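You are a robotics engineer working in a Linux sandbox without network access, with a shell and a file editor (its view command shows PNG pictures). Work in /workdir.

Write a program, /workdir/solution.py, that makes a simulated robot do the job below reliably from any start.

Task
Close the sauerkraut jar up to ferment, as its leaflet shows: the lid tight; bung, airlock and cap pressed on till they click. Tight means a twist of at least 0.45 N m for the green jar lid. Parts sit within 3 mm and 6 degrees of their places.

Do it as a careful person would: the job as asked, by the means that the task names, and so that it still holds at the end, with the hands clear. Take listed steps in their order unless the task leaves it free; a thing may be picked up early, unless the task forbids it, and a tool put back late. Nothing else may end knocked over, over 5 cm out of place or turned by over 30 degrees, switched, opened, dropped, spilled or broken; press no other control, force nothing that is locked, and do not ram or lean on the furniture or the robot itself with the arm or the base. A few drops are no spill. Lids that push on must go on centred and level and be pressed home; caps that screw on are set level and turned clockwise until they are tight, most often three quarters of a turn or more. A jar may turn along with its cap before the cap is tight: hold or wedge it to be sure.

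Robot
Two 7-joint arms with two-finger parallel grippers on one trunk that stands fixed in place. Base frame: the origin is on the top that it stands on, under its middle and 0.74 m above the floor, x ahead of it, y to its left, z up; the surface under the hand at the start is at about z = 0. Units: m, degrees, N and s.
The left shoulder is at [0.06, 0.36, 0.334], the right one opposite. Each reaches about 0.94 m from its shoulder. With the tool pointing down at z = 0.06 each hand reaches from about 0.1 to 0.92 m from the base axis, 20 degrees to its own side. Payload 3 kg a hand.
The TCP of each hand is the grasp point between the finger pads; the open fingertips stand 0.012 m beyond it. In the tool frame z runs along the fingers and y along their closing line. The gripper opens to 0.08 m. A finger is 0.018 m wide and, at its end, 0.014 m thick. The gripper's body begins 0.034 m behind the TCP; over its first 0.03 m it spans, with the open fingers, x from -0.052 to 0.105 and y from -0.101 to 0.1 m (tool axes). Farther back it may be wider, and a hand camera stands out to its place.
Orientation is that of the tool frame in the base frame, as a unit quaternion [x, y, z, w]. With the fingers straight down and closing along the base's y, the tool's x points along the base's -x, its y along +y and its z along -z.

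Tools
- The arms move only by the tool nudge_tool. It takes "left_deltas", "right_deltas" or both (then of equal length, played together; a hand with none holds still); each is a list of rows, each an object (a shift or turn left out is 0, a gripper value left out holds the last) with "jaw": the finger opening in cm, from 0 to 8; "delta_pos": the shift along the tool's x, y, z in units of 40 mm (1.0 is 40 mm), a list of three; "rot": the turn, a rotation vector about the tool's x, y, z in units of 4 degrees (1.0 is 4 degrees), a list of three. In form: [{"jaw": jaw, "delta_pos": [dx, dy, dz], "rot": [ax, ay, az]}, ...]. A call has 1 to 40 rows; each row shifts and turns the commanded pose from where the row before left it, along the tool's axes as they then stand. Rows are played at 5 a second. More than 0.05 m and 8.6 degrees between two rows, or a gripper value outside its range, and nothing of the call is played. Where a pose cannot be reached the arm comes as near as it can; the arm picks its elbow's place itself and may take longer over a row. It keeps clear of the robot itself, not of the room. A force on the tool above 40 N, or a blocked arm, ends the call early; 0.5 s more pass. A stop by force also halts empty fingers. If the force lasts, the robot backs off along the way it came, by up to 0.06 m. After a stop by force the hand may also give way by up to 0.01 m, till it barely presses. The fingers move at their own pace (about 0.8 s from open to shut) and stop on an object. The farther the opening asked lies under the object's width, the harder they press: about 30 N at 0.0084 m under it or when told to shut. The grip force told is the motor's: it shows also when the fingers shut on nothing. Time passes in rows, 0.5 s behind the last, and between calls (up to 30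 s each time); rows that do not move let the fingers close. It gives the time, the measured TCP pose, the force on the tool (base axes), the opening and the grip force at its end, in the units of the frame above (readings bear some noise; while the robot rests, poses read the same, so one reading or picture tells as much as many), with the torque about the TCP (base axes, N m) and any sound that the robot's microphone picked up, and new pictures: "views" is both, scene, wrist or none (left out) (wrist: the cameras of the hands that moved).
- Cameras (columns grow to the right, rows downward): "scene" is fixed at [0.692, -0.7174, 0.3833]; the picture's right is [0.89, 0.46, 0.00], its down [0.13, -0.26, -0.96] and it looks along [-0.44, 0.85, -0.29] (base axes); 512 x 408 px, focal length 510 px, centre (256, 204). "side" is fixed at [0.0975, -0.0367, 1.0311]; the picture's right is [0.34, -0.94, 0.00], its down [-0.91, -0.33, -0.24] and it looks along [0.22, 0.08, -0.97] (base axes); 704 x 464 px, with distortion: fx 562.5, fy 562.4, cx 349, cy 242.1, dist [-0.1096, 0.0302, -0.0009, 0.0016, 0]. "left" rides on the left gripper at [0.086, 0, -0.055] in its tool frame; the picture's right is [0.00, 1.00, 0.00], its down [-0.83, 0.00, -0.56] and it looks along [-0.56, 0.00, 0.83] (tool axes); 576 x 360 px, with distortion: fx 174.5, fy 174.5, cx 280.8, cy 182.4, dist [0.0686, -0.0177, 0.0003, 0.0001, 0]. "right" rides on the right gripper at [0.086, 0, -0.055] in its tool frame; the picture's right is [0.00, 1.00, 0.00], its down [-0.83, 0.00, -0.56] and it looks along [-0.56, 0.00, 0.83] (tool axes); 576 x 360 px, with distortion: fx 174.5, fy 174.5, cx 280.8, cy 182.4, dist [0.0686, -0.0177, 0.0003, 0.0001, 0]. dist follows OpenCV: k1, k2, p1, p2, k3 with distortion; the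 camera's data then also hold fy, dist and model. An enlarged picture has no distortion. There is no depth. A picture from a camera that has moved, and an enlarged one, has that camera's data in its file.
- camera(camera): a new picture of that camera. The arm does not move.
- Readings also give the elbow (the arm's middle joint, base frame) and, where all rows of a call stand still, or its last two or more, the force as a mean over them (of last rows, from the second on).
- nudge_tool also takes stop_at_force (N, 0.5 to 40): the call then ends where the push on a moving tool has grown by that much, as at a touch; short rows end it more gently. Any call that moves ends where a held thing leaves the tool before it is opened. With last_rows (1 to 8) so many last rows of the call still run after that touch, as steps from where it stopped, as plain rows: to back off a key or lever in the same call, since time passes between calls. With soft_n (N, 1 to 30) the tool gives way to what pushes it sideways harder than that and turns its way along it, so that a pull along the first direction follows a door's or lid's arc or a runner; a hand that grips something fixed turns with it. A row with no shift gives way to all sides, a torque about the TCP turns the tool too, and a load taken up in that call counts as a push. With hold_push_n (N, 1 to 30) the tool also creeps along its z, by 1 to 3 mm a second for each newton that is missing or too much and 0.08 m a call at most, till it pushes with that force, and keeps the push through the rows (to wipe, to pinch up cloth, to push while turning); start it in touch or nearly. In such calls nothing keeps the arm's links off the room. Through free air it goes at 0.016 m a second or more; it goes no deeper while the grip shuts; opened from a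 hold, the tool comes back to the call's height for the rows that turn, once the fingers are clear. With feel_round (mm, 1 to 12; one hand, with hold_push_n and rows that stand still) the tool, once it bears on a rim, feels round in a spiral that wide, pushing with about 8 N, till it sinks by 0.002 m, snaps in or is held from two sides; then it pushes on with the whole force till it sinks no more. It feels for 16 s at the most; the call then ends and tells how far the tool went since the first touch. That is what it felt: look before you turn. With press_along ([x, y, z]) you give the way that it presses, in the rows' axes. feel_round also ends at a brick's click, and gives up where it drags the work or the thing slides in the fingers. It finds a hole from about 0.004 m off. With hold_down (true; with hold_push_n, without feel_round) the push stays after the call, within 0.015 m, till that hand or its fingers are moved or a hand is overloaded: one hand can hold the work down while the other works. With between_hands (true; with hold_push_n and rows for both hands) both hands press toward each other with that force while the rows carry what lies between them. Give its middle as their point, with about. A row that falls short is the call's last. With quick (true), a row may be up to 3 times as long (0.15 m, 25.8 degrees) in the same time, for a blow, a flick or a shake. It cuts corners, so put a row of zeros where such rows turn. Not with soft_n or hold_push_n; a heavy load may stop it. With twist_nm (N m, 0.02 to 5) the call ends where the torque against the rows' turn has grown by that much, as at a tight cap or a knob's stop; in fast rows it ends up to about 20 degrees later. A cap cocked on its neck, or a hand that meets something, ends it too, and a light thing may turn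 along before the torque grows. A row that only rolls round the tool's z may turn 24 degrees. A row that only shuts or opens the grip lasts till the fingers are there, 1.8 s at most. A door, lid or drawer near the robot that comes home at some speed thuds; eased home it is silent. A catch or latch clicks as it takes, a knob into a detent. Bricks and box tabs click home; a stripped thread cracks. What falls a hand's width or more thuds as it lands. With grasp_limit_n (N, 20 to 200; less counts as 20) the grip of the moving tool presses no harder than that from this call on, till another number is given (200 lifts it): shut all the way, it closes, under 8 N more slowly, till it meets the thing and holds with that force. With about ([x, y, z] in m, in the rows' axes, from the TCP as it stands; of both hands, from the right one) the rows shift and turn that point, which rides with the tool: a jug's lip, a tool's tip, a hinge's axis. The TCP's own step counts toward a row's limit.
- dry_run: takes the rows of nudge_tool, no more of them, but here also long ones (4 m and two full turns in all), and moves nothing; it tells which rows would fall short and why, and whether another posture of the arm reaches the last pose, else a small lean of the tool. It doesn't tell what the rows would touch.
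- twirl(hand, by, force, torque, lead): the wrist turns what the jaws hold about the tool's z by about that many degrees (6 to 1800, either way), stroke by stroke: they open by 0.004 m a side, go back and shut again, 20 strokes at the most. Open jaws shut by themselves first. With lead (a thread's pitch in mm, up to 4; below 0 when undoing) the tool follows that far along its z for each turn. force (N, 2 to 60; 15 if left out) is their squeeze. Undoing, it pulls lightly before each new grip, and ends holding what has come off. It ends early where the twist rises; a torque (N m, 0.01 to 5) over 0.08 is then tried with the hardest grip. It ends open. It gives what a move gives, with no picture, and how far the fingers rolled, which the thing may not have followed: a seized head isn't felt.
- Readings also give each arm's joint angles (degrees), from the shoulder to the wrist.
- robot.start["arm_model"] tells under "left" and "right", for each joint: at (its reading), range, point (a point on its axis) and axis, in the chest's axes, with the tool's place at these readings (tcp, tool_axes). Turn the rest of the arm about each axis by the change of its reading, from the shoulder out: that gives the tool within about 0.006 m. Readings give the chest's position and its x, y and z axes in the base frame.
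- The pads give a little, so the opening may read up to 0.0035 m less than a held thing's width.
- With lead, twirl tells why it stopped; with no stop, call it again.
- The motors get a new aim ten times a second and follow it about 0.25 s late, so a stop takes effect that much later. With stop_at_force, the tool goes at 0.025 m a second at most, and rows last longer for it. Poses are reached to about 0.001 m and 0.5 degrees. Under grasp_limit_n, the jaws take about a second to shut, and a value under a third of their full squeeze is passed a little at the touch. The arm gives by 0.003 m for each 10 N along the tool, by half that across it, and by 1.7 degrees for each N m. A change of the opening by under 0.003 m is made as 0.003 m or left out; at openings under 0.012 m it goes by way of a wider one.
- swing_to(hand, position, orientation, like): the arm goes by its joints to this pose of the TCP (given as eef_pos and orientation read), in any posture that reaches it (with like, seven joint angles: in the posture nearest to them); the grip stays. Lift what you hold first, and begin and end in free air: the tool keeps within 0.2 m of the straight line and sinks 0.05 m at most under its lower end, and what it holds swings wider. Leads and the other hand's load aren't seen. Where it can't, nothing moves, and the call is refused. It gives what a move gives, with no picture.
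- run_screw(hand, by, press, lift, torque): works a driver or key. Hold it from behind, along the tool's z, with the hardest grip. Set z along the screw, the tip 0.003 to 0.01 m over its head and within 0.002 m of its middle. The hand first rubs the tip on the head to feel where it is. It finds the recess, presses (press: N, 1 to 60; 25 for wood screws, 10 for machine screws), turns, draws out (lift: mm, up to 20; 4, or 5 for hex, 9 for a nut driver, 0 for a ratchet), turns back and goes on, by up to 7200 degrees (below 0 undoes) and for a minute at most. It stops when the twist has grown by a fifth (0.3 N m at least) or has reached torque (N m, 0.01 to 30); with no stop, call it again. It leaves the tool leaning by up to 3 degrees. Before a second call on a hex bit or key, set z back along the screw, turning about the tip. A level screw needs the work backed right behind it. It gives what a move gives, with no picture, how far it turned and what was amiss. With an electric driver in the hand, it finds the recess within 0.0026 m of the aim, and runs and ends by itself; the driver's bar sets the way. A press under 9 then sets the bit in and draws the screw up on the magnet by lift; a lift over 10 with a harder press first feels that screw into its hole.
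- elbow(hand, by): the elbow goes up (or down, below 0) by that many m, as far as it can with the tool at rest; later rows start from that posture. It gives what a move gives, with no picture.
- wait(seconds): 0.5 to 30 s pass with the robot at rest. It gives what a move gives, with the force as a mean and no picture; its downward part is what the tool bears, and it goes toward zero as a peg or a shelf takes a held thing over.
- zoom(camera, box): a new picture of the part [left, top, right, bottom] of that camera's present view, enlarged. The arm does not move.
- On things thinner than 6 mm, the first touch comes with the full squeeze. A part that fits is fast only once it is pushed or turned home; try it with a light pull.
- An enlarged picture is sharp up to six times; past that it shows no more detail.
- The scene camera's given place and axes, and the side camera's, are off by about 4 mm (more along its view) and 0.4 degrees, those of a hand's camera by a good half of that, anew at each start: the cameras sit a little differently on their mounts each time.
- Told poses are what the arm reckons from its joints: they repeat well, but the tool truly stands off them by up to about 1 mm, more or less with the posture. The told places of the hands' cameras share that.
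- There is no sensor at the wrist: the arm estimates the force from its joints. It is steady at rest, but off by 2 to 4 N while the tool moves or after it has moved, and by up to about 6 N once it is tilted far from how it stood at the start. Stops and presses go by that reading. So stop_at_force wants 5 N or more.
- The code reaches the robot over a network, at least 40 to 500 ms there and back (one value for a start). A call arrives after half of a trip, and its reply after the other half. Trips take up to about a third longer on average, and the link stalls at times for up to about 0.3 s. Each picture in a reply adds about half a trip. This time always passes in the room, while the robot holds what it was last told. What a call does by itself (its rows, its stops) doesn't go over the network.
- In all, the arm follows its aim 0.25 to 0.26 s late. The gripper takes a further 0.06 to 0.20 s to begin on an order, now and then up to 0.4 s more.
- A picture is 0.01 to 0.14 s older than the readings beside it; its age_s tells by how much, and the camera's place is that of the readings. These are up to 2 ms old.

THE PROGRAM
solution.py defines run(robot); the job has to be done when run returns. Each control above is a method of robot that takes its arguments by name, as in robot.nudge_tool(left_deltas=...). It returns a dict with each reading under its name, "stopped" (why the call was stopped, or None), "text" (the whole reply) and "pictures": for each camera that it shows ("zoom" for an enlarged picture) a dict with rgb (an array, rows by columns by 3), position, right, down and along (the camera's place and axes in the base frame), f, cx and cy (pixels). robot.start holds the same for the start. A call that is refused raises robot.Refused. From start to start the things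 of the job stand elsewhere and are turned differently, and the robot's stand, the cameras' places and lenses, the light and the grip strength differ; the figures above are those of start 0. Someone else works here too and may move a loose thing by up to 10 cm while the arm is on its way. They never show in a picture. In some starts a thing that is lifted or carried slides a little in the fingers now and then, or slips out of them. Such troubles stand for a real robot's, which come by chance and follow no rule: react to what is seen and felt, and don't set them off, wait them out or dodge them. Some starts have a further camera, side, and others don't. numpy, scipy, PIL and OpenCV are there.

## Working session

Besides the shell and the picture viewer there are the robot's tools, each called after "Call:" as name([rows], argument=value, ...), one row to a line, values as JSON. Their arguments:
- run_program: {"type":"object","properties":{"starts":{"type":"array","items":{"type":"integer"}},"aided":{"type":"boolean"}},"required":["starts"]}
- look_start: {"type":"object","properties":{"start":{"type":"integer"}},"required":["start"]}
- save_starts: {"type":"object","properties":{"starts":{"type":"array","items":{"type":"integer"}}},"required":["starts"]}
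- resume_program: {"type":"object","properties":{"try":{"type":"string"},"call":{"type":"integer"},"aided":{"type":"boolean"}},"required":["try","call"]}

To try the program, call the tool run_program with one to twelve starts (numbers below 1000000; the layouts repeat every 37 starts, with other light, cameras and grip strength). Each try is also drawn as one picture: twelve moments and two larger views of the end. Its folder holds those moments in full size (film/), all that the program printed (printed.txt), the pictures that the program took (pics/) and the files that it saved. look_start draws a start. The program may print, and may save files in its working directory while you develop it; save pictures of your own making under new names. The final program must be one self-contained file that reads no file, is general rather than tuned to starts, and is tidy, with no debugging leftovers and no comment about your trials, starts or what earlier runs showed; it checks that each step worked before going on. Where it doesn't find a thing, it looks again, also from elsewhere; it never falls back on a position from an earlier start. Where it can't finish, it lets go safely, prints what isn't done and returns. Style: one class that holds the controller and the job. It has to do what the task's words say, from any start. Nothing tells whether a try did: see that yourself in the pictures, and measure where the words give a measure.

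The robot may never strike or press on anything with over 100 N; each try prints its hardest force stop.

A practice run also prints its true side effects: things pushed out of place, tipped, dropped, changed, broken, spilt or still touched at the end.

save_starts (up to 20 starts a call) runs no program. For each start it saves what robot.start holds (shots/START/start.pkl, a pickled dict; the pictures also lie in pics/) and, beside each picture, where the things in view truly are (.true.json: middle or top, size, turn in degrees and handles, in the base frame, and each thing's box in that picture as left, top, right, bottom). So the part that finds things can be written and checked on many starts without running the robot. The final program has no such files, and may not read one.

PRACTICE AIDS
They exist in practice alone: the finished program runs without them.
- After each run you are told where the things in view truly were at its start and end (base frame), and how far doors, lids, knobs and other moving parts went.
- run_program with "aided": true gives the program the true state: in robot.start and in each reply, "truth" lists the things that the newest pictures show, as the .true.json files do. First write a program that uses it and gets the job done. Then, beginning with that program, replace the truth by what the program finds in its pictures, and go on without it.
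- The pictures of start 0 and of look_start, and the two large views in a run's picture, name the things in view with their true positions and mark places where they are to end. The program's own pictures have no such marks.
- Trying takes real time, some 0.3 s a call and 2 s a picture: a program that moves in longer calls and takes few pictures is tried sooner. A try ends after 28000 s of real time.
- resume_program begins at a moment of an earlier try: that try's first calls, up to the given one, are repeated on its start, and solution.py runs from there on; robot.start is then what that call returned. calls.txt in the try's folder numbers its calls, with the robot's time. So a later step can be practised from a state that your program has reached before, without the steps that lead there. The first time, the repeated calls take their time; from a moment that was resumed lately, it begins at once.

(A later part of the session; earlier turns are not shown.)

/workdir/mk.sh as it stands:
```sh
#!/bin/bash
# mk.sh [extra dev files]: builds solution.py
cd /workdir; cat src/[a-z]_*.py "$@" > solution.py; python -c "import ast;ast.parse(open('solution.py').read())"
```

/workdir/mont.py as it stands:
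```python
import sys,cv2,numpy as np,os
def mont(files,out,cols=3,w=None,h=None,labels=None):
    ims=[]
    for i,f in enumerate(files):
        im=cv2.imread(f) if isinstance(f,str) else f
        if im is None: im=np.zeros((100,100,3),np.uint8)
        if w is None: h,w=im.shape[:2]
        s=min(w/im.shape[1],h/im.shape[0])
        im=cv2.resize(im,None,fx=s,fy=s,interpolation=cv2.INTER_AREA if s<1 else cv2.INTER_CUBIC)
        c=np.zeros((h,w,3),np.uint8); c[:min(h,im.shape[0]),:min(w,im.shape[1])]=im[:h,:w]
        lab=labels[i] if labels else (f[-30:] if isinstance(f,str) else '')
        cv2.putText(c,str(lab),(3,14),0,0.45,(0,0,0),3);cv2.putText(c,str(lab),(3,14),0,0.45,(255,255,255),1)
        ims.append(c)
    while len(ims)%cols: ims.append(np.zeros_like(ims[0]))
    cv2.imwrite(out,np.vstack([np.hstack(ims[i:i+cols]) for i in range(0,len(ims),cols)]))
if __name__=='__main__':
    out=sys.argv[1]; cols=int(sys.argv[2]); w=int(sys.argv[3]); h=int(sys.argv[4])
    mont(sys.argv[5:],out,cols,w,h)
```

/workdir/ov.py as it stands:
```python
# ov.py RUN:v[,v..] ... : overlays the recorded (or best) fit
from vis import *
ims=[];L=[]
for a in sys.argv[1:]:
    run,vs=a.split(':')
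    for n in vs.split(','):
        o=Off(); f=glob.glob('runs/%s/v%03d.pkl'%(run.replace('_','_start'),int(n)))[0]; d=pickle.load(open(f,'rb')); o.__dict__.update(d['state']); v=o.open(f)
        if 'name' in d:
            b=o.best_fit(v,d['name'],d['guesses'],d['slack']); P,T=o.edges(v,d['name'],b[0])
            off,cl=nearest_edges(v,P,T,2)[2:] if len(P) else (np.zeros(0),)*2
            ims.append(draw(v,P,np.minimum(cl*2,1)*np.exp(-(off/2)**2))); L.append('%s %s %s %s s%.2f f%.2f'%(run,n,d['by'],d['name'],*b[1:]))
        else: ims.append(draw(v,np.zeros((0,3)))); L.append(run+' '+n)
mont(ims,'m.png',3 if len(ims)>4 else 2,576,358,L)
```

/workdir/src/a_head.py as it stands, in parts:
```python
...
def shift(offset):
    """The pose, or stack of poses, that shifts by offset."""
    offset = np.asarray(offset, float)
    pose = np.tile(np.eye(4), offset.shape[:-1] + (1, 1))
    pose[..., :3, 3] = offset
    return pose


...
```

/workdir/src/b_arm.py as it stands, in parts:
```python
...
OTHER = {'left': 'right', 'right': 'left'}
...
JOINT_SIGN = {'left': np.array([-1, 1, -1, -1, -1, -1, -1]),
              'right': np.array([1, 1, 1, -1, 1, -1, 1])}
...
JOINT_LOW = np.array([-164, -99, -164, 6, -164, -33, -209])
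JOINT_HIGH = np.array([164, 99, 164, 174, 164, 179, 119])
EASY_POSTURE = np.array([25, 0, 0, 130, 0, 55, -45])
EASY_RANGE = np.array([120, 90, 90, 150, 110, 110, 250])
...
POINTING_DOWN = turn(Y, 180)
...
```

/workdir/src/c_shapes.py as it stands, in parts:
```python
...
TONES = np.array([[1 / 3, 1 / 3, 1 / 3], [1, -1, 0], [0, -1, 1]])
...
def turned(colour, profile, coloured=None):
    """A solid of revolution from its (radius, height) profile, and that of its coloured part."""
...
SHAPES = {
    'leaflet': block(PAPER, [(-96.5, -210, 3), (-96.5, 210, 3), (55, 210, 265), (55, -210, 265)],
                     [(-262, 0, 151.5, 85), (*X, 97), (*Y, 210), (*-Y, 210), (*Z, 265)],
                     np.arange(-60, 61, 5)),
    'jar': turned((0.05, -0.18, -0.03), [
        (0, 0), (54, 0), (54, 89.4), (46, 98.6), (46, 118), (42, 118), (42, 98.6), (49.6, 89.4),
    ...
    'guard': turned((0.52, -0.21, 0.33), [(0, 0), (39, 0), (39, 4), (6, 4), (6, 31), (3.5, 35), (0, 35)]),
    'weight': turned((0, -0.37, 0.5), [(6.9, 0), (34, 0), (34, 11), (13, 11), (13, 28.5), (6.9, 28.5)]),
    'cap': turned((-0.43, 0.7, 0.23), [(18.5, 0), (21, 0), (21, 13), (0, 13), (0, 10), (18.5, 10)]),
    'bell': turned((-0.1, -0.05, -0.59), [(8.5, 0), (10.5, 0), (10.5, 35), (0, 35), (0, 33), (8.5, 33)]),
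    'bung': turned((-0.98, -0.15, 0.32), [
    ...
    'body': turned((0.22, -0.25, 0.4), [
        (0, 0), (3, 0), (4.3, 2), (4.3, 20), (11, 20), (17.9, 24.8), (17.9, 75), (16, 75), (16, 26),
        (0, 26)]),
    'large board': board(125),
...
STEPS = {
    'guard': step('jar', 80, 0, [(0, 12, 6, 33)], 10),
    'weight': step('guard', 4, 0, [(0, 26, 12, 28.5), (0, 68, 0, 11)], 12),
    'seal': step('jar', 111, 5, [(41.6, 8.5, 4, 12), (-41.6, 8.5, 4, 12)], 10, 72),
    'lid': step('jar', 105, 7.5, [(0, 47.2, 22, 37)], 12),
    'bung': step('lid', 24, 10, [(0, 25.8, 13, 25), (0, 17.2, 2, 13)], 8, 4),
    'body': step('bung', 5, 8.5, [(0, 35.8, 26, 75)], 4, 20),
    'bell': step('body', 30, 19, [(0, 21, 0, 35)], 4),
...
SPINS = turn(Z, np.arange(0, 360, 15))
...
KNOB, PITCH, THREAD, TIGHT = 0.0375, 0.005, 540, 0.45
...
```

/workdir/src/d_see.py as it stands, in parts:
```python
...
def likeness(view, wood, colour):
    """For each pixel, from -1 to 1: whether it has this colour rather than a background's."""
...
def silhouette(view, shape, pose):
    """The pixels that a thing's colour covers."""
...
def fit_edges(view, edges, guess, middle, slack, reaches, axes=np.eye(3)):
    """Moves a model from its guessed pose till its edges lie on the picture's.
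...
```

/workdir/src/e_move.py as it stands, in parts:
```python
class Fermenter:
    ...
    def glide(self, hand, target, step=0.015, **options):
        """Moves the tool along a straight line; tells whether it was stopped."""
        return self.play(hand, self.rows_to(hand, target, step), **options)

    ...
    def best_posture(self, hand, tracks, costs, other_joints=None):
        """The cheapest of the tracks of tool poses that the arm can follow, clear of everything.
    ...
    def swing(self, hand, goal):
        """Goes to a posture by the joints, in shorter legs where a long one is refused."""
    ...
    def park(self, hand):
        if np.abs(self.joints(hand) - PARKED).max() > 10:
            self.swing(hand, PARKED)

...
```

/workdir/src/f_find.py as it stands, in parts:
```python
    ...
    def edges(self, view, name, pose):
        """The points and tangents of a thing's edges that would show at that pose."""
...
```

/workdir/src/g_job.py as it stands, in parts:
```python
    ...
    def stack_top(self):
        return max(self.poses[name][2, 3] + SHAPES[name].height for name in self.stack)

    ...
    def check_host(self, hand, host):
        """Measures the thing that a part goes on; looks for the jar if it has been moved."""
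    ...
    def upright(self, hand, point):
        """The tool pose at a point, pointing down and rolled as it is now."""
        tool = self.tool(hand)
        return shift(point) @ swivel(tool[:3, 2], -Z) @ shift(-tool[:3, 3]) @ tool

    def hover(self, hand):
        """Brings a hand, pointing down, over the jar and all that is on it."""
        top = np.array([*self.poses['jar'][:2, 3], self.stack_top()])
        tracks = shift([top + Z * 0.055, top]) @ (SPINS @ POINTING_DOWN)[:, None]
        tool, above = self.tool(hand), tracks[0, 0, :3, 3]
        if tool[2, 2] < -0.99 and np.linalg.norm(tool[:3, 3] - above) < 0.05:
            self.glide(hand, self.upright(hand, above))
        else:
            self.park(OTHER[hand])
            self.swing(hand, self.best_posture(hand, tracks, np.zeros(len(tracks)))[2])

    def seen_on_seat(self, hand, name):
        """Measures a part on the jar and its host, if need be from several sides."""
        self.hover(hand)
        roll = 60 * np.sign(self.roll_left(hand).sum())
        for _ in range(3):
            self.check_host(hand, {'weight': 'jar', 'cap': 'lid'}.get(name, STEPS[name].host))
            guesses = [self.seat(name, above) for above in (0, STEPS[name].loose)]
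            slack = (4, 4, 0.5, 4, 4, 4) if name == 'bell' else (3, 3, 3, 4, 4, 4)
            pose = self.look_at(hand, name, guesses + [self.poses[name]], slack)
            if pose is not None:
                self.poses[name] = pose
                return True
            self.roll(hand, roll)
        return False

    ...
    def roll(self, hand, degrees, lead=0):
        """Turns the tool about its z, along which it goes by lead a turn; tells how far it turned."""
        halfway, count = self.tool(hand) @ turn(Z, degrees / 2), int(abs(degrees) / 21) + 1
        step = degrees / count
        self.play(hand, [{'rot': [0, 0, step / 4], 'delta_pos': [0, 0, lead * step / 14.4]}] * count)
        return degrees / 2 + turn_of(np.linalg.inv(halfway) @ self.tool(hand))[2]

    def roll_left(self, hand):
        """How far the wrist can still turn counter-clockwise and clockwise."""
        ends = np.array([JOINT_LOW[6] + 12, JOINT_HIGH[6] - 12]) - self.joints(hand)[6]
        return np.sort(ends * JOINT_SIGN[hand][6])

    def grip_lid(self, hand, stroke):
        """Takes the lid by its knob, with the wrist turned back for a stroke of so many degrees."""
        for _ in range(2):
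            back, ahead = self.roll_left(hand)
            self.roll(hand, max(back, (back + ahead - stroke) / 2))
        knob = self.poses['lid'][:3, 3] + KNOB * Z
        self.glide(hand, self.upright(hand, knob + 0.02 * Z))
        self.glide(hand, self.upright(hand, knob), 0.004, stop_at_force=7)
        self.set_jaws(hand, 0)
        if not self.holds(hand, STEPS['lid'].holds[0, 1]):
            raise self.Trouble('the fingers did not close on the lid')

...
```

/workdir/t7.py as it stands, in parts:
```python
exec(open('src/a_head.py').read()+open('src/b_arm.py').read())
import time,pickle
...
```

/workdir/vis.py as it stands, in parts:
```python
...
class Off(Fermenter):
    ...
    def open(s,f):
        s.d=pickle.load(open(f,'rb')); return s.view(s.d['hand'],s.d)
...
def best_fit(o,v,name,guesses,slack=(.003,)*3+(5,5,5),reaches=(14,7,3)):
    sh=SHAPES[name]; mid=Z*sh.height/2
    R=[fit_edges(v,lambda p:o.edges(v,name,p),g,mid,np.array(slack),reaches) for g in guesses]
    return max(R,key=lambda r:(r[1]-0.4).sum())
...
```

View /workdir/m.png

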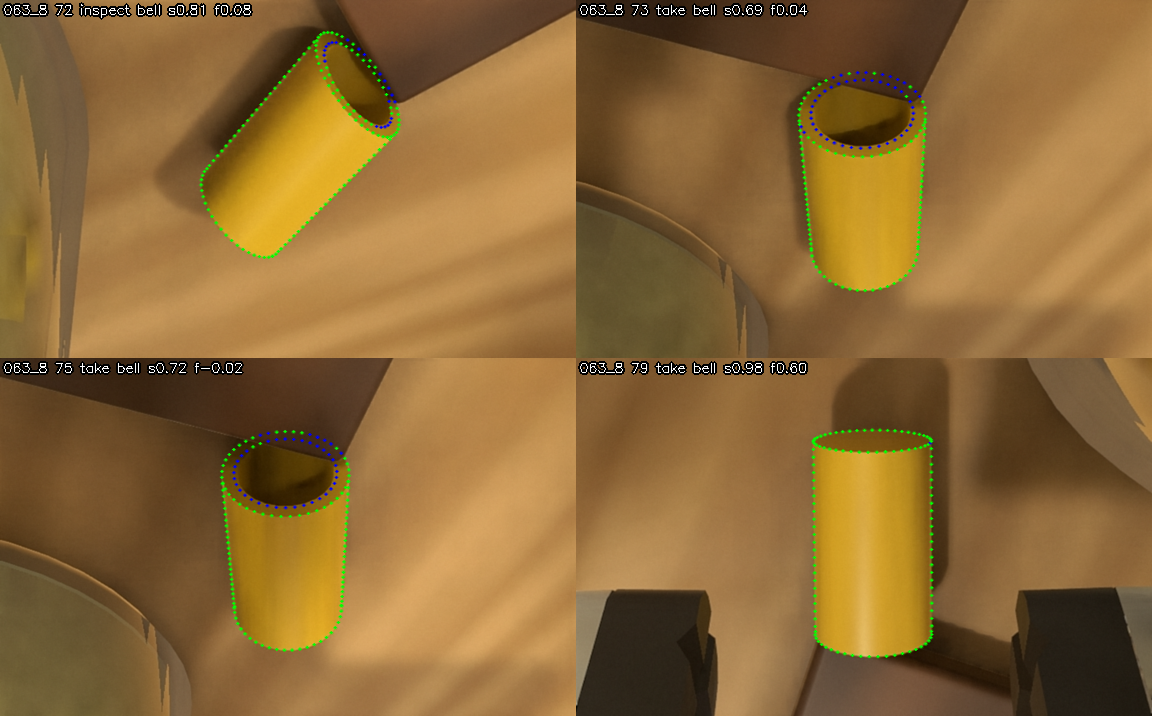

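```bash
cd /workdir; cat vis.py | head -60; cat > t30.py <<'EOF'
from vis import *
import collections
R=collections.defaultdict(list)
for run in sorted(glob.glob('runs/0[3-6]*_start*')):
    for f in sorted(glob.glob(run+'/v*.pkl')):
        d=pickle.load(open(f,'rb'))
        if d.get('name') not in STEPS or d.get('by') not in ('take','inspect','search') or d.get('result') is None: continue
        o=Off(); o.__dict__.update(d['state']); v=o.open(f); n=d['name']
        m=silhouette(v,SHAPES[n],d['result'])*v.free>0
        if m.sum()<200: continue
        t=np.log((v.rgb[m]+10)/(o.wood[v.hand]+10))@TONES.T
        like=likeness(v,o.wood[v.hand],SHAPES[n].colour)[m].mean()
        R[n].append((run[5:],f[-7:-4],d['by'],*np.median(t,0),like))
pickle.dump(R,open('/tmp/tones.pkl','wb'))
for n,r in R.items():
    a=np.array([x[3:] for x in r]); print(n,len(a),SHAPES[n].colour); print(np.round(np.percentile(a,[2,10,50,90,98],axis=0).T,2).tolist())
EOF
python t30.py
```

```text
import glob,pickle,sys,time,os
exec(''.join(open('/workdir/src/'+f).read() for f in sorted(os.listdir('/workdir/src'))))
sys.path.insert(0,'/workdir')
from mont import mont
np.set_printoptions(precision=2,suppress=True,linewidth=170)
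NAMES={'jar':'sauerkraut jar','guard':'cabbage guard','weight':'stoneware weight','seal':'jar seal','lid':'green jar lid','bung':'rubber bung','body':'airlock body','bell':'airlock bell','cap':'airlock cap','large board':'jar parts board','small board':'airlock board','leaflet':'fermenting jar leaflet'}
class Off(Fermenter):
    def __init__(s):
        Fermenter.__init__(s,SimpleNamespace(start={'pictures':{}})); s.unseen_height=0
    def tool(s,h): return s.d['tool']
    def opening(s,h): return s.d['opening']
    def joints(s,h): return s.d['joints'][h]
    def open(s,f):
        s.d=pickle.load(open(f,'rb')); return s.view(s.d['hand'],s.d)
def draw(view,pts,sup=None,im=None,z=1):
    im=cv2.resize(np.uint8(view.rgb[:,:,::-1]),None,fx=z,fy=z,interpolation=cv2.INTER_CUBIC) if im is None else im
    for i,p in enumerate(project(view,pts)[0]):
        c=(255,0,255) if sup is None or len(sup)!=len(pts) else ((0,255,0) if sup[i]>0.5 else (255,0,0))
        cv2.circle(im,tuple(np.int32(np.clip((p+0.5)*z-0.5,-9999,9999)*16)),16,c,-1,cv2.LINE_AA,4)
    return im
def truth_poses(d,name):
    t=d['truth'].get(NAMES[name]); sh=SHAPES[name]; c=np.array(t['centre'])
    heads=[0] if t['tilt'] in(0,180) else np.arange(0,360,15 if t['tilt']>45 else 45)
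    return [shift(c)@turn(Z,a)@turn(Y,t['tilt'])@shift(-Z*sh.height/2) for a in heads]
def best_fit(o,v,name,guesses,slack=(.003,)*3+(5,5,5),reaches=(14,7,3)):
    sh=SHAPES[name]; mid=Z*sh.height/2
    R=[fit_edges(v,lambda p:o.edges(v,name,p),g,mid,np.array(slack),reaches) for g in guesses]
    return max(R,key=lambda r:(r[1]-0.4).sum())
def finger_mount(run,hand):
    f=glob.glob(run+'/v%s_fingers.pkl'%('00' if hand=='right' else '13'))[0]
    o=Off(); v=o.open(f); T=o.d['tool']; P,D=pad_edges(o.d['opening'])
    p,sup=fit_edges(v,lambda p:(carry(p,P),D@p[:3,:3].T),T,np.zeros(3),[.005]*3+[.01]*3,(24,12,6,3))
    return local(T,p[:3,3])
def crop(im,v,c,rad,z):
    p,dp=project(v,c); r=rad*v.focal/dp*z; p=p*z
    M=np.array([[200/r,0,200-p[0]*200/r],[0,200/r,200-p[1]*200/r]]); return cv2.warpAffine(im,M,(400,400),flags=cv2.INTER_AREA)
class Snap(Fermenter):
    def __init__(s,f):
        d=pickle.load(open(glob.glob(f)[0],'rb')); Fermenter.__init__(s,SimpleNamespace(start=dict(d['reading'],pictures=d['lens']))); s.__dict__.update(d)
lid 58 (-0.3, -0.52, 0.08)
[[-0.51, -0.44, -0.3, -0.24, -0.16], [-0.57, -0.55, -0.49, -0.45, -0.43], [0.05, 0.06, 0.1, 0.14, 0.15], [0.57, 0.61, 0.72, 0.8, 0.82]]
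cap 37 (-0.43, 0.7, 0.23)
[[-0.64, -0.58, -0.42, -0.19, 0.06], [0.46, 0.58, 0.77, 0.82, 0.84], [0.15, 0.17, 0.23, 0.29, 0.3], [0.53, 0.58, 0.81, 0.88, 0.9]]
bell 66 (-0.1, -0.05, -0.59)
[[-0.31, -0.18, 0.08, 0.21, 0.27], [-0.27, -0.22, -0.07, 0.0, 0.02], [-0.86, -0.85, -0.46, 0.15, 0.21], [-0.37, -0.28, 0.37, 0.7, 0.76]]
bung 66 (-0.98, -0.15, 0.32)
[[-1.25, -1.12, -0.85, -0.71, -0.6], [-0.19, -0.17, -0.16, -0.14, -0.12], [0.3, 0.31, 0.33, 0.35, 0.36], [0.37, 0.5, 0.68, 0.8, 0.81]]
body 49 (0.22, -0.25, 0.4)
[[-0.21, 0.17, 0.3, 0.37, 0.47], [-0.29, -0.27, -0.25, -0.24, -0.24], [0.11, 0.39, 0.4, 0.42, 0.42], [-0.56, 0.71, 0.83, 0.85, 0.87]]
seal 47 (-0.1, 0.43, -0.19)
[[-0.26, -0.24, -0.15, -0.09, -0.07], [0.33, 0.4, 0.45, 0.47, 0.47], [-0.21, -0.2, -0.15, -0.12, -0.05], [0.29, 0.35, 0.44, 0.59, 0.65]]
guard 50 (0.52, -0.21, 0.33)
[[0.36, 0.41, 0.51, 0.58, 0.6], [-0.25, -0.23, -0.2, -0.18, -0.17], [0.32, 0.33, 0.33, 0.36, 0.38], [0.76, 0.79, 0.82, 0.84, 0.85]]
weight 48 (0, -0.37, 0.5)
[[-0.43, -0.38, -0.18, 0.18, 0.37], [-0.43, -0.42, -0.39, -0.3, -0.28], [0.47, 0.49, 0.54, 0.55, 0.56], [0.52, 0.6, 0.7, 0.83, 0.9]]
```

```bash
cd /workdir; python - <<'EOF'
import pickle
R=pickle.load(open('/tmp/tones.pkl','rb'))
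for r in R['bell']: print(r[0],r[1],r[2],' '.join('%.2f'%x for x in r[3:]))
EOF
```

```text
046_start1 008 search 0.18 -0.08 -0.31 0.67
046_start1 067 inspect -0.18 -0.00 -0.86 0.08
046_start1 068 take -0.31 0.01 -0.85 0.12
046_start3 011 search 0.28 -0.28 0.04 -0.31
046_start3 066 inspect -0.00 -0.09 -0.41 0.58
046_start3 067 take 0.33 -0.27 0.20 -0.54
046_start3 072 inspect 0.06 -0.19 -0.40 0.11
046_start3 083 search 0.12 -0.14 0.14 -0.35
046_start3 093 search 0.15 -0.21 0.21 -0.18
046_start3 097 search 0.21 -0.15 -0.10 -0.14
046_start3 101 search 0.22 -0.27 -0.13 0.57
046_start3 111 search 0.04 -0.14 0.15 -0.28
046_start3 124 search 0.17 -0.23 0.21 -0.18
046_start3 134 search 0.10 -0.14 0.14 -0.28
046_start3 144 search 0.17 -0.14 0.16 -0.28
046_start3 155 search 0.07 -0.14 0.14 -0.28
046_start3 168 search 0.16 -0.24 0.06 -0.07
046_start3 181 search 0.17 -0.24 0.06 -0.07
046_start3 191 search 0.05 -0.15 0.15 -0.34
046_start3 204 search 0.11 -0.19 0.06 -0.09
046_start3 214 search 0.06 -0.15 0.16 -0.38
046_start3 223 search 0.12 -0.19 -0.19 0.45
046_start3 237 search 0.16 -0.22 0.23 -0.21
046_start3 250 search 0.16 -0.22 0.21 -0.17
046_start3 254 search 0.18 -0.17 -0.08 -0.18
046_start4 012 search -0.03 -0.02 -0.64 0.66
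046_start4 072 inspect -0.36 0.02 -0.76 0.45
046_start4 073 take -0.06 -0.02 -0.65 0.70
052_start1 008 search 0.18 -0.08 -0.31 0.67
052_start1 067 inspect -0.09 -0.00 -0.84 0.08
052_start1 068 take -0.12 -0.00 -0.86 0.03
052_start1 069 inspect -0.12 -0.00 -0.83 0.07
052_start1 070 take -0.11 0.00 -0.82 0.03
052_start11 010 search 0.20 -0.09 -0.39 0.71
052_start2 010 search 0.10 -0.23 -0.43 0.84
052_start2 073 inspect -0.31 0.02 -0.92 0.00
052_start2 074 take 0.11 -0.03 -0.35 0.06
052_start21 011 search 0.24 -0.19 -0.39 0.70
056_start11 010 search 0.18 -0.07 -0.40 0.70
056_start11 072 inspect -0.01 -0.02 -0.80 0.28
056_start11 073 take -0.15 0.03 -0.64 0.27
056_start13 011 search 0.21 -0.07 -0.47 0.55
056_start13 102 inspect 0.18 -0.06 -0.56 0.76
056_start13 103 take 0.07 -0.04 -0.74 0.67
056_start21 011 search 0.23 -0.17 -0.38 0.71
056_start21 069 inspect 0.24 -0.21 -0.42 0.57
056_start21 070 take 0.16 -0.11 -0.45 0.49
056_start31 008 search 0.02 -0.03 -0.65 0.75
063_start1 009 search 0.21 -0.09 -0.31 0.67
063_start31 008 search 0.02 -0.03 -0.65 0.74
063_start31 064 inspect -0.05 -0.01 -0.74 0.69
063_start31 065 take -0.17 0.01 -0.71 0.68
063_start5 012 search 0.17 -0.05 -0.56 0.69
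063_start5 072 inspect 0.09 -0.03 -0.77 0.70
063_start5 073 take -0.02 -0.02 -0.64 0.72
063_start5 076 search 0.08 -0.04 -0.65 0.66
063_start5 077 inspect -0.08 -0.03 -0.75 0.57
063_start5 078 take -0.05 -0.02 -0.70 0.68
063_start8 010 search -0.02 -0.02 -0.79 0.51
063_start8 072 inspect -0.25 -0.00 -0.85 0.08
063_start8 074 inspect -0.30 0.00 -0.85 0.04
063_start8 076 inspect -0.18 0.00 -0.85 0.13
063_start8 078 inspect -0.32 0.00 -0.85 0.02
063_start8 079 take -0.15 0.01 -0.70 0.60
063_start8 080 inspect -0.07 0.00 -0.58 0.64
063_start8 081 take 0.20 -0.08 -0.47 0.68
```

```bash
cd /workdir; cat > t31.py <<'EOF'
from vis import *
F=['runs/063_start8/v%03d.pkl'%n for n in (72,73,74,75,76,77,78,79,80,81)]+['runs/063_start5/v%03d.pkl'%n for n in (72,73,77,78)]+['runs/063_start31/v%03d.pkl'%n for n in (64,65)]+['runs/046_start4/v%03d.pkl'%n for n in (72,73)]+['runs/052_start1/v%03d.pkl'%n for n in (67,68)]+['runs/052_start2/v%03d.pkl'%n for n in (73,74)]+['runs/056_start11/v%03d.pkl'%n for n in (72,73,10)]+['runs/056_start21/v%03d.pkl'%n for n in (69,70,11)]
for bore,col in ((8.5,-0.59),(8.0,-0.72),(7.7,-0.72),(7.4,-0.68)):
    SHAPES['bell']=turned((-0.1,-0.04,col),[(bore,0),(10.5,0),(10.5,35),(0,35),(0,33),(bore,33)])
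    out=[]
    for f in F:
        d=pickle.load(open(f,'rb')); o=Off(); o.__dict__.update(d['state']); v=o.open(f)
        p,s,fl=o.best_fit(v,'bell',d['guesses'],d['slack']); out.append((s,fl))
    print(bore,col); print(np.int32(np.array(out).T*100))
EOF
python t31.py
```

```text
8.5 -0.59
[[80 68 80 72 80 70 79 97 83 87 96 89 95 79 97 91 97 79 98 97 98 97 95 96 97 97 96 97]
 [ 9  5  5  0 14  6  3 62 65 67 70 73 57 69 70 69 47 70  9  4  0  6 29 28 70 57 50 70]]
8.0 -0.72
[[90 81 93 81 92 82 93 97 91 88 96 89 97 78 97 91 96 81 98 97 98 97 95 96 97 97 96 97]
 [47 38 42 23 50 38 41 71 65 66 87 74 72 81 85 82 74 76 56 56 41 18 68 56 70 75 74 67]]
7.7 -0.72
[[88 79 90 80 89 80 90 97 90 88 96 89 97 78 97 91 96 79 98 97 98 97 95 96 97 97 96 97]
 [46 38 42 23 50 38 40 71 64 66 87 74 72 81 85 82 74 75 56 56 41 18 68 56 70 75 74 67]]
7.4 -0.68
[[82 71 83 73 83 70 83 97 83 88 96 89 97 78 97 91 96 77 98 97 98 97 95 96 97 97 96 97]
 [39 31 34 18 42 32 32 71 65 67 85 75 70 79 83 80 70 75 45 44 30 14 59 50 71 73 70 69]]
```

```bash
cd /workdir; python - <<'EOF'
import re
p='src/c_shapes.py'; s=open(p).read()
s=s.replace("turned((-0.1, -0.05, -0.59), [(8.5, 0), (10.5, 0), (10.5, 35), (0, 35), (0, 33), (8.5, 33)])","turned((-0.1, -0.04, -0.72), [(8, 0), (10.5, 0), (10.5, 35), (0, 35), (0, 33), (8, 33)])")
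open(p,'w').write(s)
p='src/g_job.py'; s=open(p).read()
s=s.replace("""            self.check_host(hand, {'weight': 'jar', 'cap': 'lid'}.get(name, STEPS[name].host))""","""            self.check_host(hand, STEPS[name].host if name == 'bell' else base)""")
s=s.replace("""        roll = 60 * np.sign(self.roll_left(hand).sum())
""","""        roll = 60 * np.sign(self.roll_left(hand).sum())
        base = 'lid' if 'bung' in self.stack else 'jar'
""")
old=s[s.index("    def hover(self, hand):"):s.index("    def seen_on_seat")]
new='''    def posture_over(self, hand, point):
        """A posture, with the hand pointing down, from which it can come down to a point."""
        tracks = shift([point + Z * 0.055, point]) @ (SPINS @ POINTING_DOWN)[:, None]
        return self.best_posture(hand, tracks, np.zeros(len(tracks)))[2]

    def hover(self, hand):
        """Brings a hand, pointing down, over the jar and all that is on it."""
        top, tool = np.array([*self.poses['jar'][:2, 3], self.stack_top()]), self.tool(hand)
        if tool[2, 2] < -0.99 and np.linalg.norm(tool[:3, 3] - top - Z * 0.055) < 0.05:
            self.glide(hand, self.upright(hand, top + Z * 0.055))
        else:
            self.park(OTHER[hand])
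            self.swing(hand, self.posture_over(hand, top))

'''
s=s.replace(old,new)
old=s[s.index("    def grip_lid("):s.index("        self.glide(hand, self.upright(hand, knob + 0.02 * Z))")]
new='''    def grip_lid(self, hand, stroke):
        """Takes the lid by its knob, with the wrist turned back for a stroke of so many degrees.

        The arm takes up a fresh posture for it, since the elbow wanders as the wrist rolls."""
        knob = self.poses['lid'][:3, 3] + KNOB * Z
        joints = self.posture_over(hand, knob)
        joints[6] = np.clip(EASY_POSTURE[6] - JOINT_SIGN[hand][6] * stroke / 2, *ROLL_RANGE)
        self.swing(hand, joints)
'''
s=s.replace(old,new)
s=s.replace("""        ends = np.array([JOINT_LOW[6] + 12, JOINT_HIGH[6] - 12]) - self.joints(hand)[6]
        return np.sort(ends * JOINT_SIGN[hand][6])""","""        return np.sort((ROLL_RANGE - self.joints(hand)[6]) * JOINT_SIGN[hand][6])""")
s=s.replace("int(abs(degrees) / 21) + 1","int(abs(degrees) / 12) + 1")
open(p,'w').write(s)
p='src/b_arm.py'; s=open(p).read(); print('JOINT_HIGH' in s)
p='src/a_head.py'; s=open(p).read(); print('JOINT_HIGH =' in s)
EOF
grep -n "JOINT_HIGH =" src/*.py; grep -h " v[0-9]* " runs/05[6-9]_*/log.txt runs/06[0-3]_*/log.txt | grep -v PEEK | awk '{k=$4" "$5; if ($4=="search" && $6=="NO") next; print k, $6, $8, $10}' | sort | awk '{k=$1" "$2; v[k]=v[k]" "($3=="NO"?"!":"")int($4*100)} END{for(k in v) print k, v[k]}' | sort | cut -c1-220
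```

```text
True
False
src/b_arm.py:9:JOINT_HIGH = np.array([164, 99, 164, 174, 164, 179, 119])
check_host body  !55 70 70 71 72 74 74 74 75 76 76 76 77 77 78 79 79 80 80 82 87 91 91
check_host bung  !0 !0 !0 !0 !0 !0 !38 !39 75 81 83 84 87 87 88 88 89 90 91 92 95
check_host guard  71 72 73 75 81 84 87 88
check_host jar  !40 62 71 73 73 74 74 74 75 75 75 75 75 75 75 76 76 76 77 77 77 77 78 78 78 78 78 78 78 78 78 79 79 79 79 79 80 80 80 80 80 80 80 81 81 81 81 81 81 81 82 82 82 82 82 82 82 82 82 82 82 83 83 83 83 83 83 83
check_host lid  79 79 80 81 84 84 84 84 85 85 85 85 86 86 86 86 86 86 86 86 86 86 87 87 87 87 87 87 88 88 88 89 89 89
check_load bell  80 84 92 95 99 99
check_load body  !56 64 69 69 69 69 70 72 74
check_load bung  !56 !57 61 62 64 64 65 65 65 66 66 66 66 67 68 69 69 69 69 70 72 74 80 81 81
check_load cap  81 83 96 98 99 99 99
check_load guard  86 86 87 90 90 91 91 93
check_load lid  90 91 91 91 92 93 93 93
check_load seal  86 88 88 88 88 88 88 89 89 91
check_load weight  !49 !57 !60 75 76 77 77 78 79 80 82
inspect bell  !23 79 80 80 81 84 95 96 97 97 97 97
inspect body  !0 !0 !0 !0 !0 !0 !0 !0 !0 !0 !0 68 70 73 75 76 76 77 81 85
inspect bung  !37 78 79 83 84 86 86 88 88 89 89 91 91
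inspect cap  95 95 96 97 97 98
inspect guard  83 84 86 86 89 89 90 90
inspect lid  87 89 92 92 92 93 94 95
inspect seal  92 93 93 94 94 94 96 96
inspect weight  83 85 85 85 86 86 86 87 91
search bell  80 82 85 92 92 92 98 98 99
search body  78 82 83 83 83 83 85 86 86 88 96
search bung  73 75 76 79 79 79 82 84 85
search cap  87 95 95 96 96 98 99 100
search guard  85 87 88 90 90 90 92 97
search jar  77 77 79 80 81 83 84 84
search large  0 0 0 0 0 0 0 0 0 0 0 0 0 0 0 0 0 0 0 0 0
search leaflet  89 89 90 96 96 97 98 99
search lid  86 88 88 89 90 90 90 90 91 91 91 92 93 93 94 95 95
search seal  87 87 87 88 89 89 91 92
search small  0 0 0 0 0 0 0 0
search stand  82 83 84 85 88 90 91 93
search weight  82 82 82 86 87 88 95 95
seen_on_seat bell  74 75 76 77 86 92
seen_on_seat body  70 72 72 75 75 76
seen_on_seat bung  76 80 81 82 83 85 85 89
seen_on_seat cap  94 96 97 97 97 98
seen_on_seat guard  84 85 86 86 89 89 89 90 92 93
seen_on_seat lid  86 87 88 88 88 88 88 88 88 88 89 89 89 89 89 89 89 90 90 90 90 90 90 90 90 90 90 90 90 90 90 90 90 90 90 91 91 91 91 91 91 91 91 91 91 91 91 91 92 92 92
seen_on_seat seal  95 95 95 95 96 96 97 97
seen_on_seat weight  84 85 86 86 89 90 91 91 92 94
take bell  !69 !70 !72 79 88 89 92 96 96 97 98
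take body  72 78 79 79 82 82 84 85 85
take bung  69 74 76 77 86 86 87 87 88 88 88 90
take cap  95 95 96 97 98 98
take guard  77 84 87 90 90 91 91 97
take lid  88 89 89 90 91 92 92 93
take seal  92 93 95 95 95 95 96 96
take weight  84 85 87 87 87 88 88 90 91
```

```bash
cd /workdir; sed -i 's/^EASY_POSTURE = /ROLL_RANGE = np.array([JOINT_LOW[6] + 12, JOINT_HIGH[6] - 12])\nEASY_POSTURE = /' src/b_arm.py; grep -h -E " v[0-9]* (check_host|check_load|seen_on_seat|take|inspect) body" runs/063_start5/log.txt runs/063_start31/log.txt | cut -c1-120
```

```text
[305 523] v64 inspect body OK sup 0.75 fill 0.83 at [276.3 -91.2  19.1] tilt 89.6 err [-0.7 -1.2  1.1] 90 0.7s
[308 557] v65 take body OK sup 0.79 fill 0.83 at [276.4 -90.9  19.4] tilt 90.7 err [-0.6 -0.9  1.4] 90 0.1s
[322 591] v66 inspect body OK sup 0.68 fill 0.87 at [ 397.5 -424.4   15.7] tilt 87.1 err [ 0.5 -1.4 -2.3] 90 0.8s
[329 606] v68 take body OK sup 0.82 fill 0.83 at [ 396.2 -422.9   18.3] tilt 90.0 err [-0.8  0.1  0.3] 90 0.1s
[338 625] v69 check_load body OK sup 0.69 fill 1.00 at [339.6  24.9 220.7] tilt 0.8 err [-0.4 -0.1 -1.3] 0 0.3s
[349 645] v71 seen_on_seat body OK sup 0.75 fill 0.60 at [340.6  23.9 173.5] tilt 0.2 err [ 0.6 -1.1  0.5] 0 0.1s
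[399 742] v80 check_host body OK sup 0.77 fill 0.60 at [341.7  24.  171.4] tilt 0.3 err [ 1.7 -2.  -0.6] 0 0.1s
[408 760] v81 check_host body OK sup 0.79 fill 0.60 at [341.1  24.3 172.5] tilt 0.3 err [ 1.1 -1.7  0.5] 0 0.1s
[425 790] v86 check_host body OK sup 0.82 fill 0.60 at [341.5  24.2 171.8] tilt 0.3 err [ 1.5 -1.8 -0.2] 0 0.1s
[432 802] v88 check_host body OK sup 0.80 fill 0.60 at [341.5  24.2 171.8] tilt 0.1 err [ 1.5 -1.8 -0.2] 0 0.1s
[247 317] v57 inspect body OK sup 0.81 fill 0.41 at [309.8  41.8  17.5] tilt 90.0 err [ 0.8  0.8 -0.5] 90 0.8s
[254 326] v59 take body OK sup 0.82 fill 0.85 at [310.   41.   18.2] tilt 89.7 err [ 1.  -0.   0.2] 90 0.1s
[264 342] v60 check_load body OK sup 0.69 fill 1.00 at [287.9 113.5 219.6] tilt 2.8 err [-0.1 -0.5 -0.4] 3 0.3s
[270 350] v61 check_load body OK sup 0.69 fill 1.00 at [286.1 112.  221.3] tilt 0.2 err [ 0.1  0.  -0.7] 0 0.3s
[281 365] v63 seen_on_seat body OK sup 0.75 fill 0.60 at [285.6 112.3 173.4] tilt 0.8 err [-0.4  0.3  0.4] 1 0.1s
[310 412] v67 check_host body OK sup 0.80 fill 0.60 at [285.6 111.1 171.2] tilt 0.4 err [ 0.6 -0.9 -0.8] 1 0.1s
[319 426] v68 check_host body OK sup 0.76 fill 0.60 at [285.6 111.5 172.1] tilt 0.6 err [ 0.6 -0.5  0.1] 1 0.1s
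[336 449] v73 check_host body OK sup 0.74 fill 0.60 at [285.2 111.5 172. ] tilt 0.5 err [ 0.2 -0.5 -0. ] 1 0.1s
```

```bash
cd /workdir; python ov.py 063_5:66,68,69,71,80,86
```

```text
(no output)
```

View /workdir/m.png

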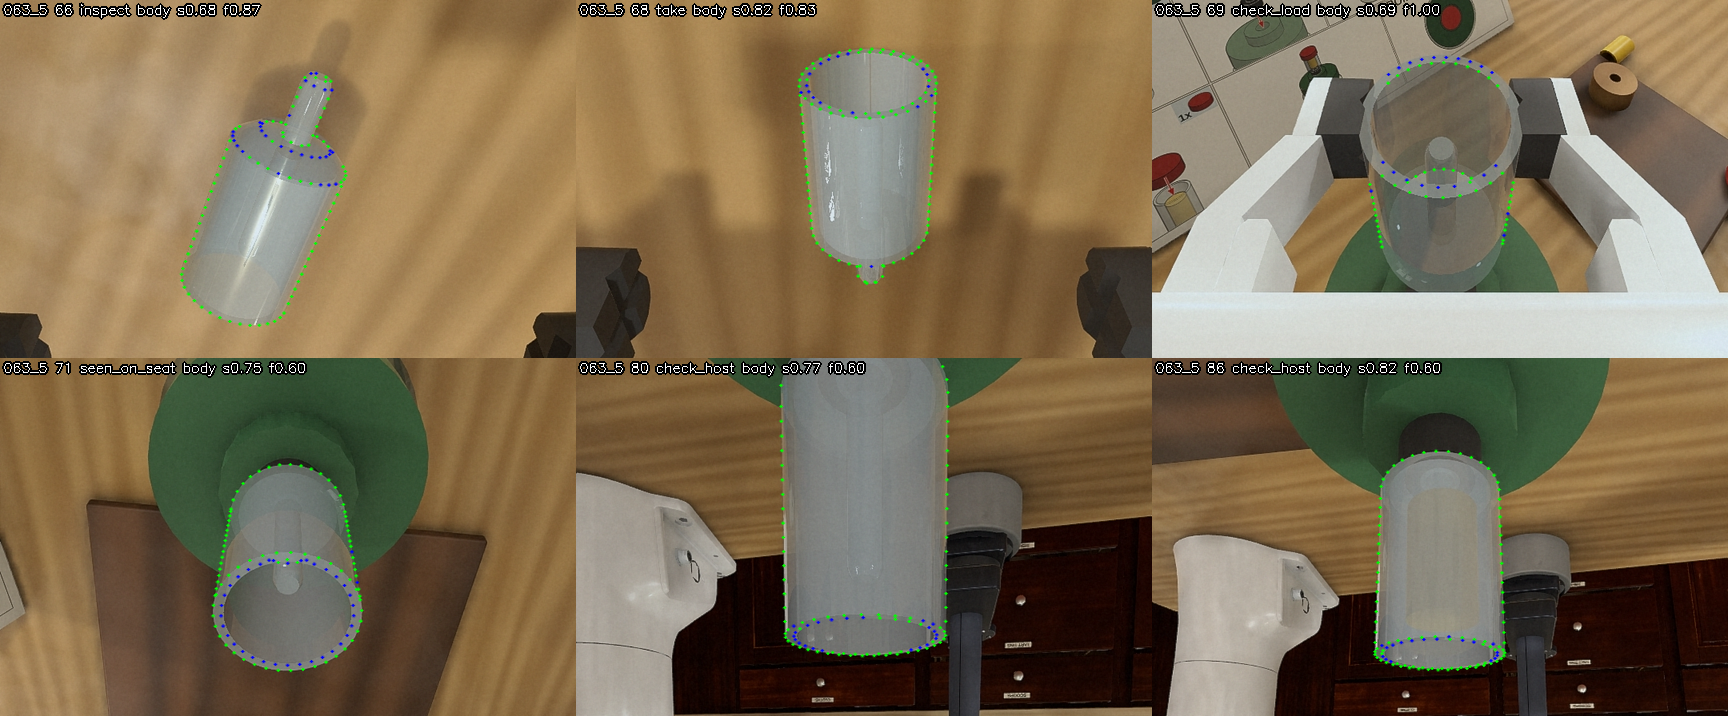

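```bash
cd /workdir; cat > t32.py <<'EOF'
from vis import *
name=sys.argv[1]
V=[]
for run in sorted(glob.glob('runs/05[2-9]*_start*')+glob.glob('runs/06*_start*')):
    for f in sorted(glob.glob(run+'/v*.pkl')):
        d=pickle.load(open(f,'rb'))
        if d.get('name')==name and d.get('result') is not None and d['by'] not in ('search',):
            o=Off(); o.__dict__.update(d['state']); V.append((o,o.open(f),d))
V=V[::max(len(V)//30,1)]; print(len(V))
col=SHAPES[name].colour
M={'body':(lambda p:[(0,0),(p[0],0),(p[1],p[2]),(p[1],p[3]),(p[4],p[3]),(p[5],p[6]),(p[5],75),(p[7],75),(p[7],26),(0,26)],[3,4.3,2,20,11,17.9,24.8,16],[.5,.3,1,1,3,.2,1,.5]),
'bung':(lambda p:[(p[0],0),(p[1],0),(p[2],p[3]),(p[2],p[4]),(p[5],p[4]),(p[5],25),(p[6],25),(p[0],p[7])],[4.9,7.2,8.6,2.7,13,12.9,6,23],[.4,.4,.2,1,.5,.2,.4,1]),
'weight':(lambda p:[(p[0],0),(p[1],0),(p[1],p[2]),(p[3],p[2]),(p[3],p[4]),(p[0],p[4])],[6.9,34,11,13,28.5],[.4,.3,.5,.3,.5]),
'guard':(lambda p:[(0,0),(p[0],0),(p[0],p[1]),(p[2],p[1]),(p[2],p[3]),(p[4],p[5]),(0,p[5])],[39,4,6,31,3.5,35],[.3,.5,.2,1,1,.5])}
mk,p,st=M[name]
def score(p):
    SHAPES[name]=turned(col,mk(p)); r=[]
    for o,v,d in V:
        held=bool(o.load) and o.load.name==name
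        pose,sup=fit_edges(v,lambda q:o.edges(v,name,q),d['result'],SHAPES[name].middle,np.array([.002,.002,.002,3,3,3]),(5,3)); r.append(sup.mean())
    return np.mean(r),np.min(r)
best=score(p); print(best)
for rnd in range(2):
    for i in range(len(p)):
        for sg in (1,-1):
            while True:
                q=list(p); q[i]=round(q[i]+sg*st[i],2); s=score(q)
                if s[0]>best[0]+0.001: p,best=q,s; print(p,np.round(best,3),flush=True)
                else: break
    st=[x/2 for x in st]
EOF
nproc; for n in body bung weight guard; do timeout 500 python t32.py $n > /tmp/o_$n.txt 2>&1 & done; wait; tail -n 20 /tmp/o_*.txt
```

```text
2
==> /tmp/o_body.txt <==
37
(np.float64(0.772002235081876), np.float64(0.6105271361239673))
[3, 4.3, 3, 20, 11, 17.9, 24.8, 16] [0.77 0.61]
[3, 4.3, 3, 20, 11, 18.1, 24.8, 16] [0.82 0.64]
[3, 4.3, 3, 20, 11, 18.1, 24.8, 15.5] [0.88 0.65]
[3, 4.3, 3, 20, 11, 18.0, 24.8, 15.5] [0.88 0.67]

==> /tmp/o_bung.txt <==
32
(np.float64(0.813213881837132), np.float64(0.6344227962140675))
[4.9, 7.2, 8.5, 2.7, 13, 12.9, 6, 23] [0.81 0.63]

==> /tmp/o_guard.txt <==
34
(np.float64(0.8673148021873646), np.float64(0.6784855314163738))

==> /tmp/o_weight.txt <==
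53
(np.float64(0.8503594464499307), np.float64(0.6374918794086536))
[6.9, 34.3, 11, 13, 28.5] [0.85 0.63]
[6.9, 34.3, 11, 13, 28.0] [0.86 0.63]
[6.9, 34.15, 11, 13, 28.0] [0.87 0.63]
[6.9, 34.15, 10.75, 13, 28.0] [0.88 0.6 ]
```

```bash
cd /workdir; python - <<'EOF'
p='src/c_shapes.py'; s=open(p).read()
s=s.replace("""(0, 0), (3, 0), (4.3, 2), (4.3, 20), (11, 20), (17.9, 24.8), (17.9, 75), (16, 75), (16, 26),
        (0, 26)]),""","""(0, 0), (3, 0), (4.3, 3), (4.3, 20), (11, 20), (18, 24.8), (18, 75), (15.5, 75), (15.5, 26),
        (0, 26)]),""")
s=s.replace("(13, 28.5), (6.9, 28.5)","(13, 28), (6.9, 28)").replace("(0, 26, 12, 28.5)","(0, 26, 12, 28)").replace("(0, 35.8, 26, 75)","(0, 36, 26, 75)")
open(p,'w').write(s)
EOF
./mk.sh dev/log.py
```

```text
(no output)
```

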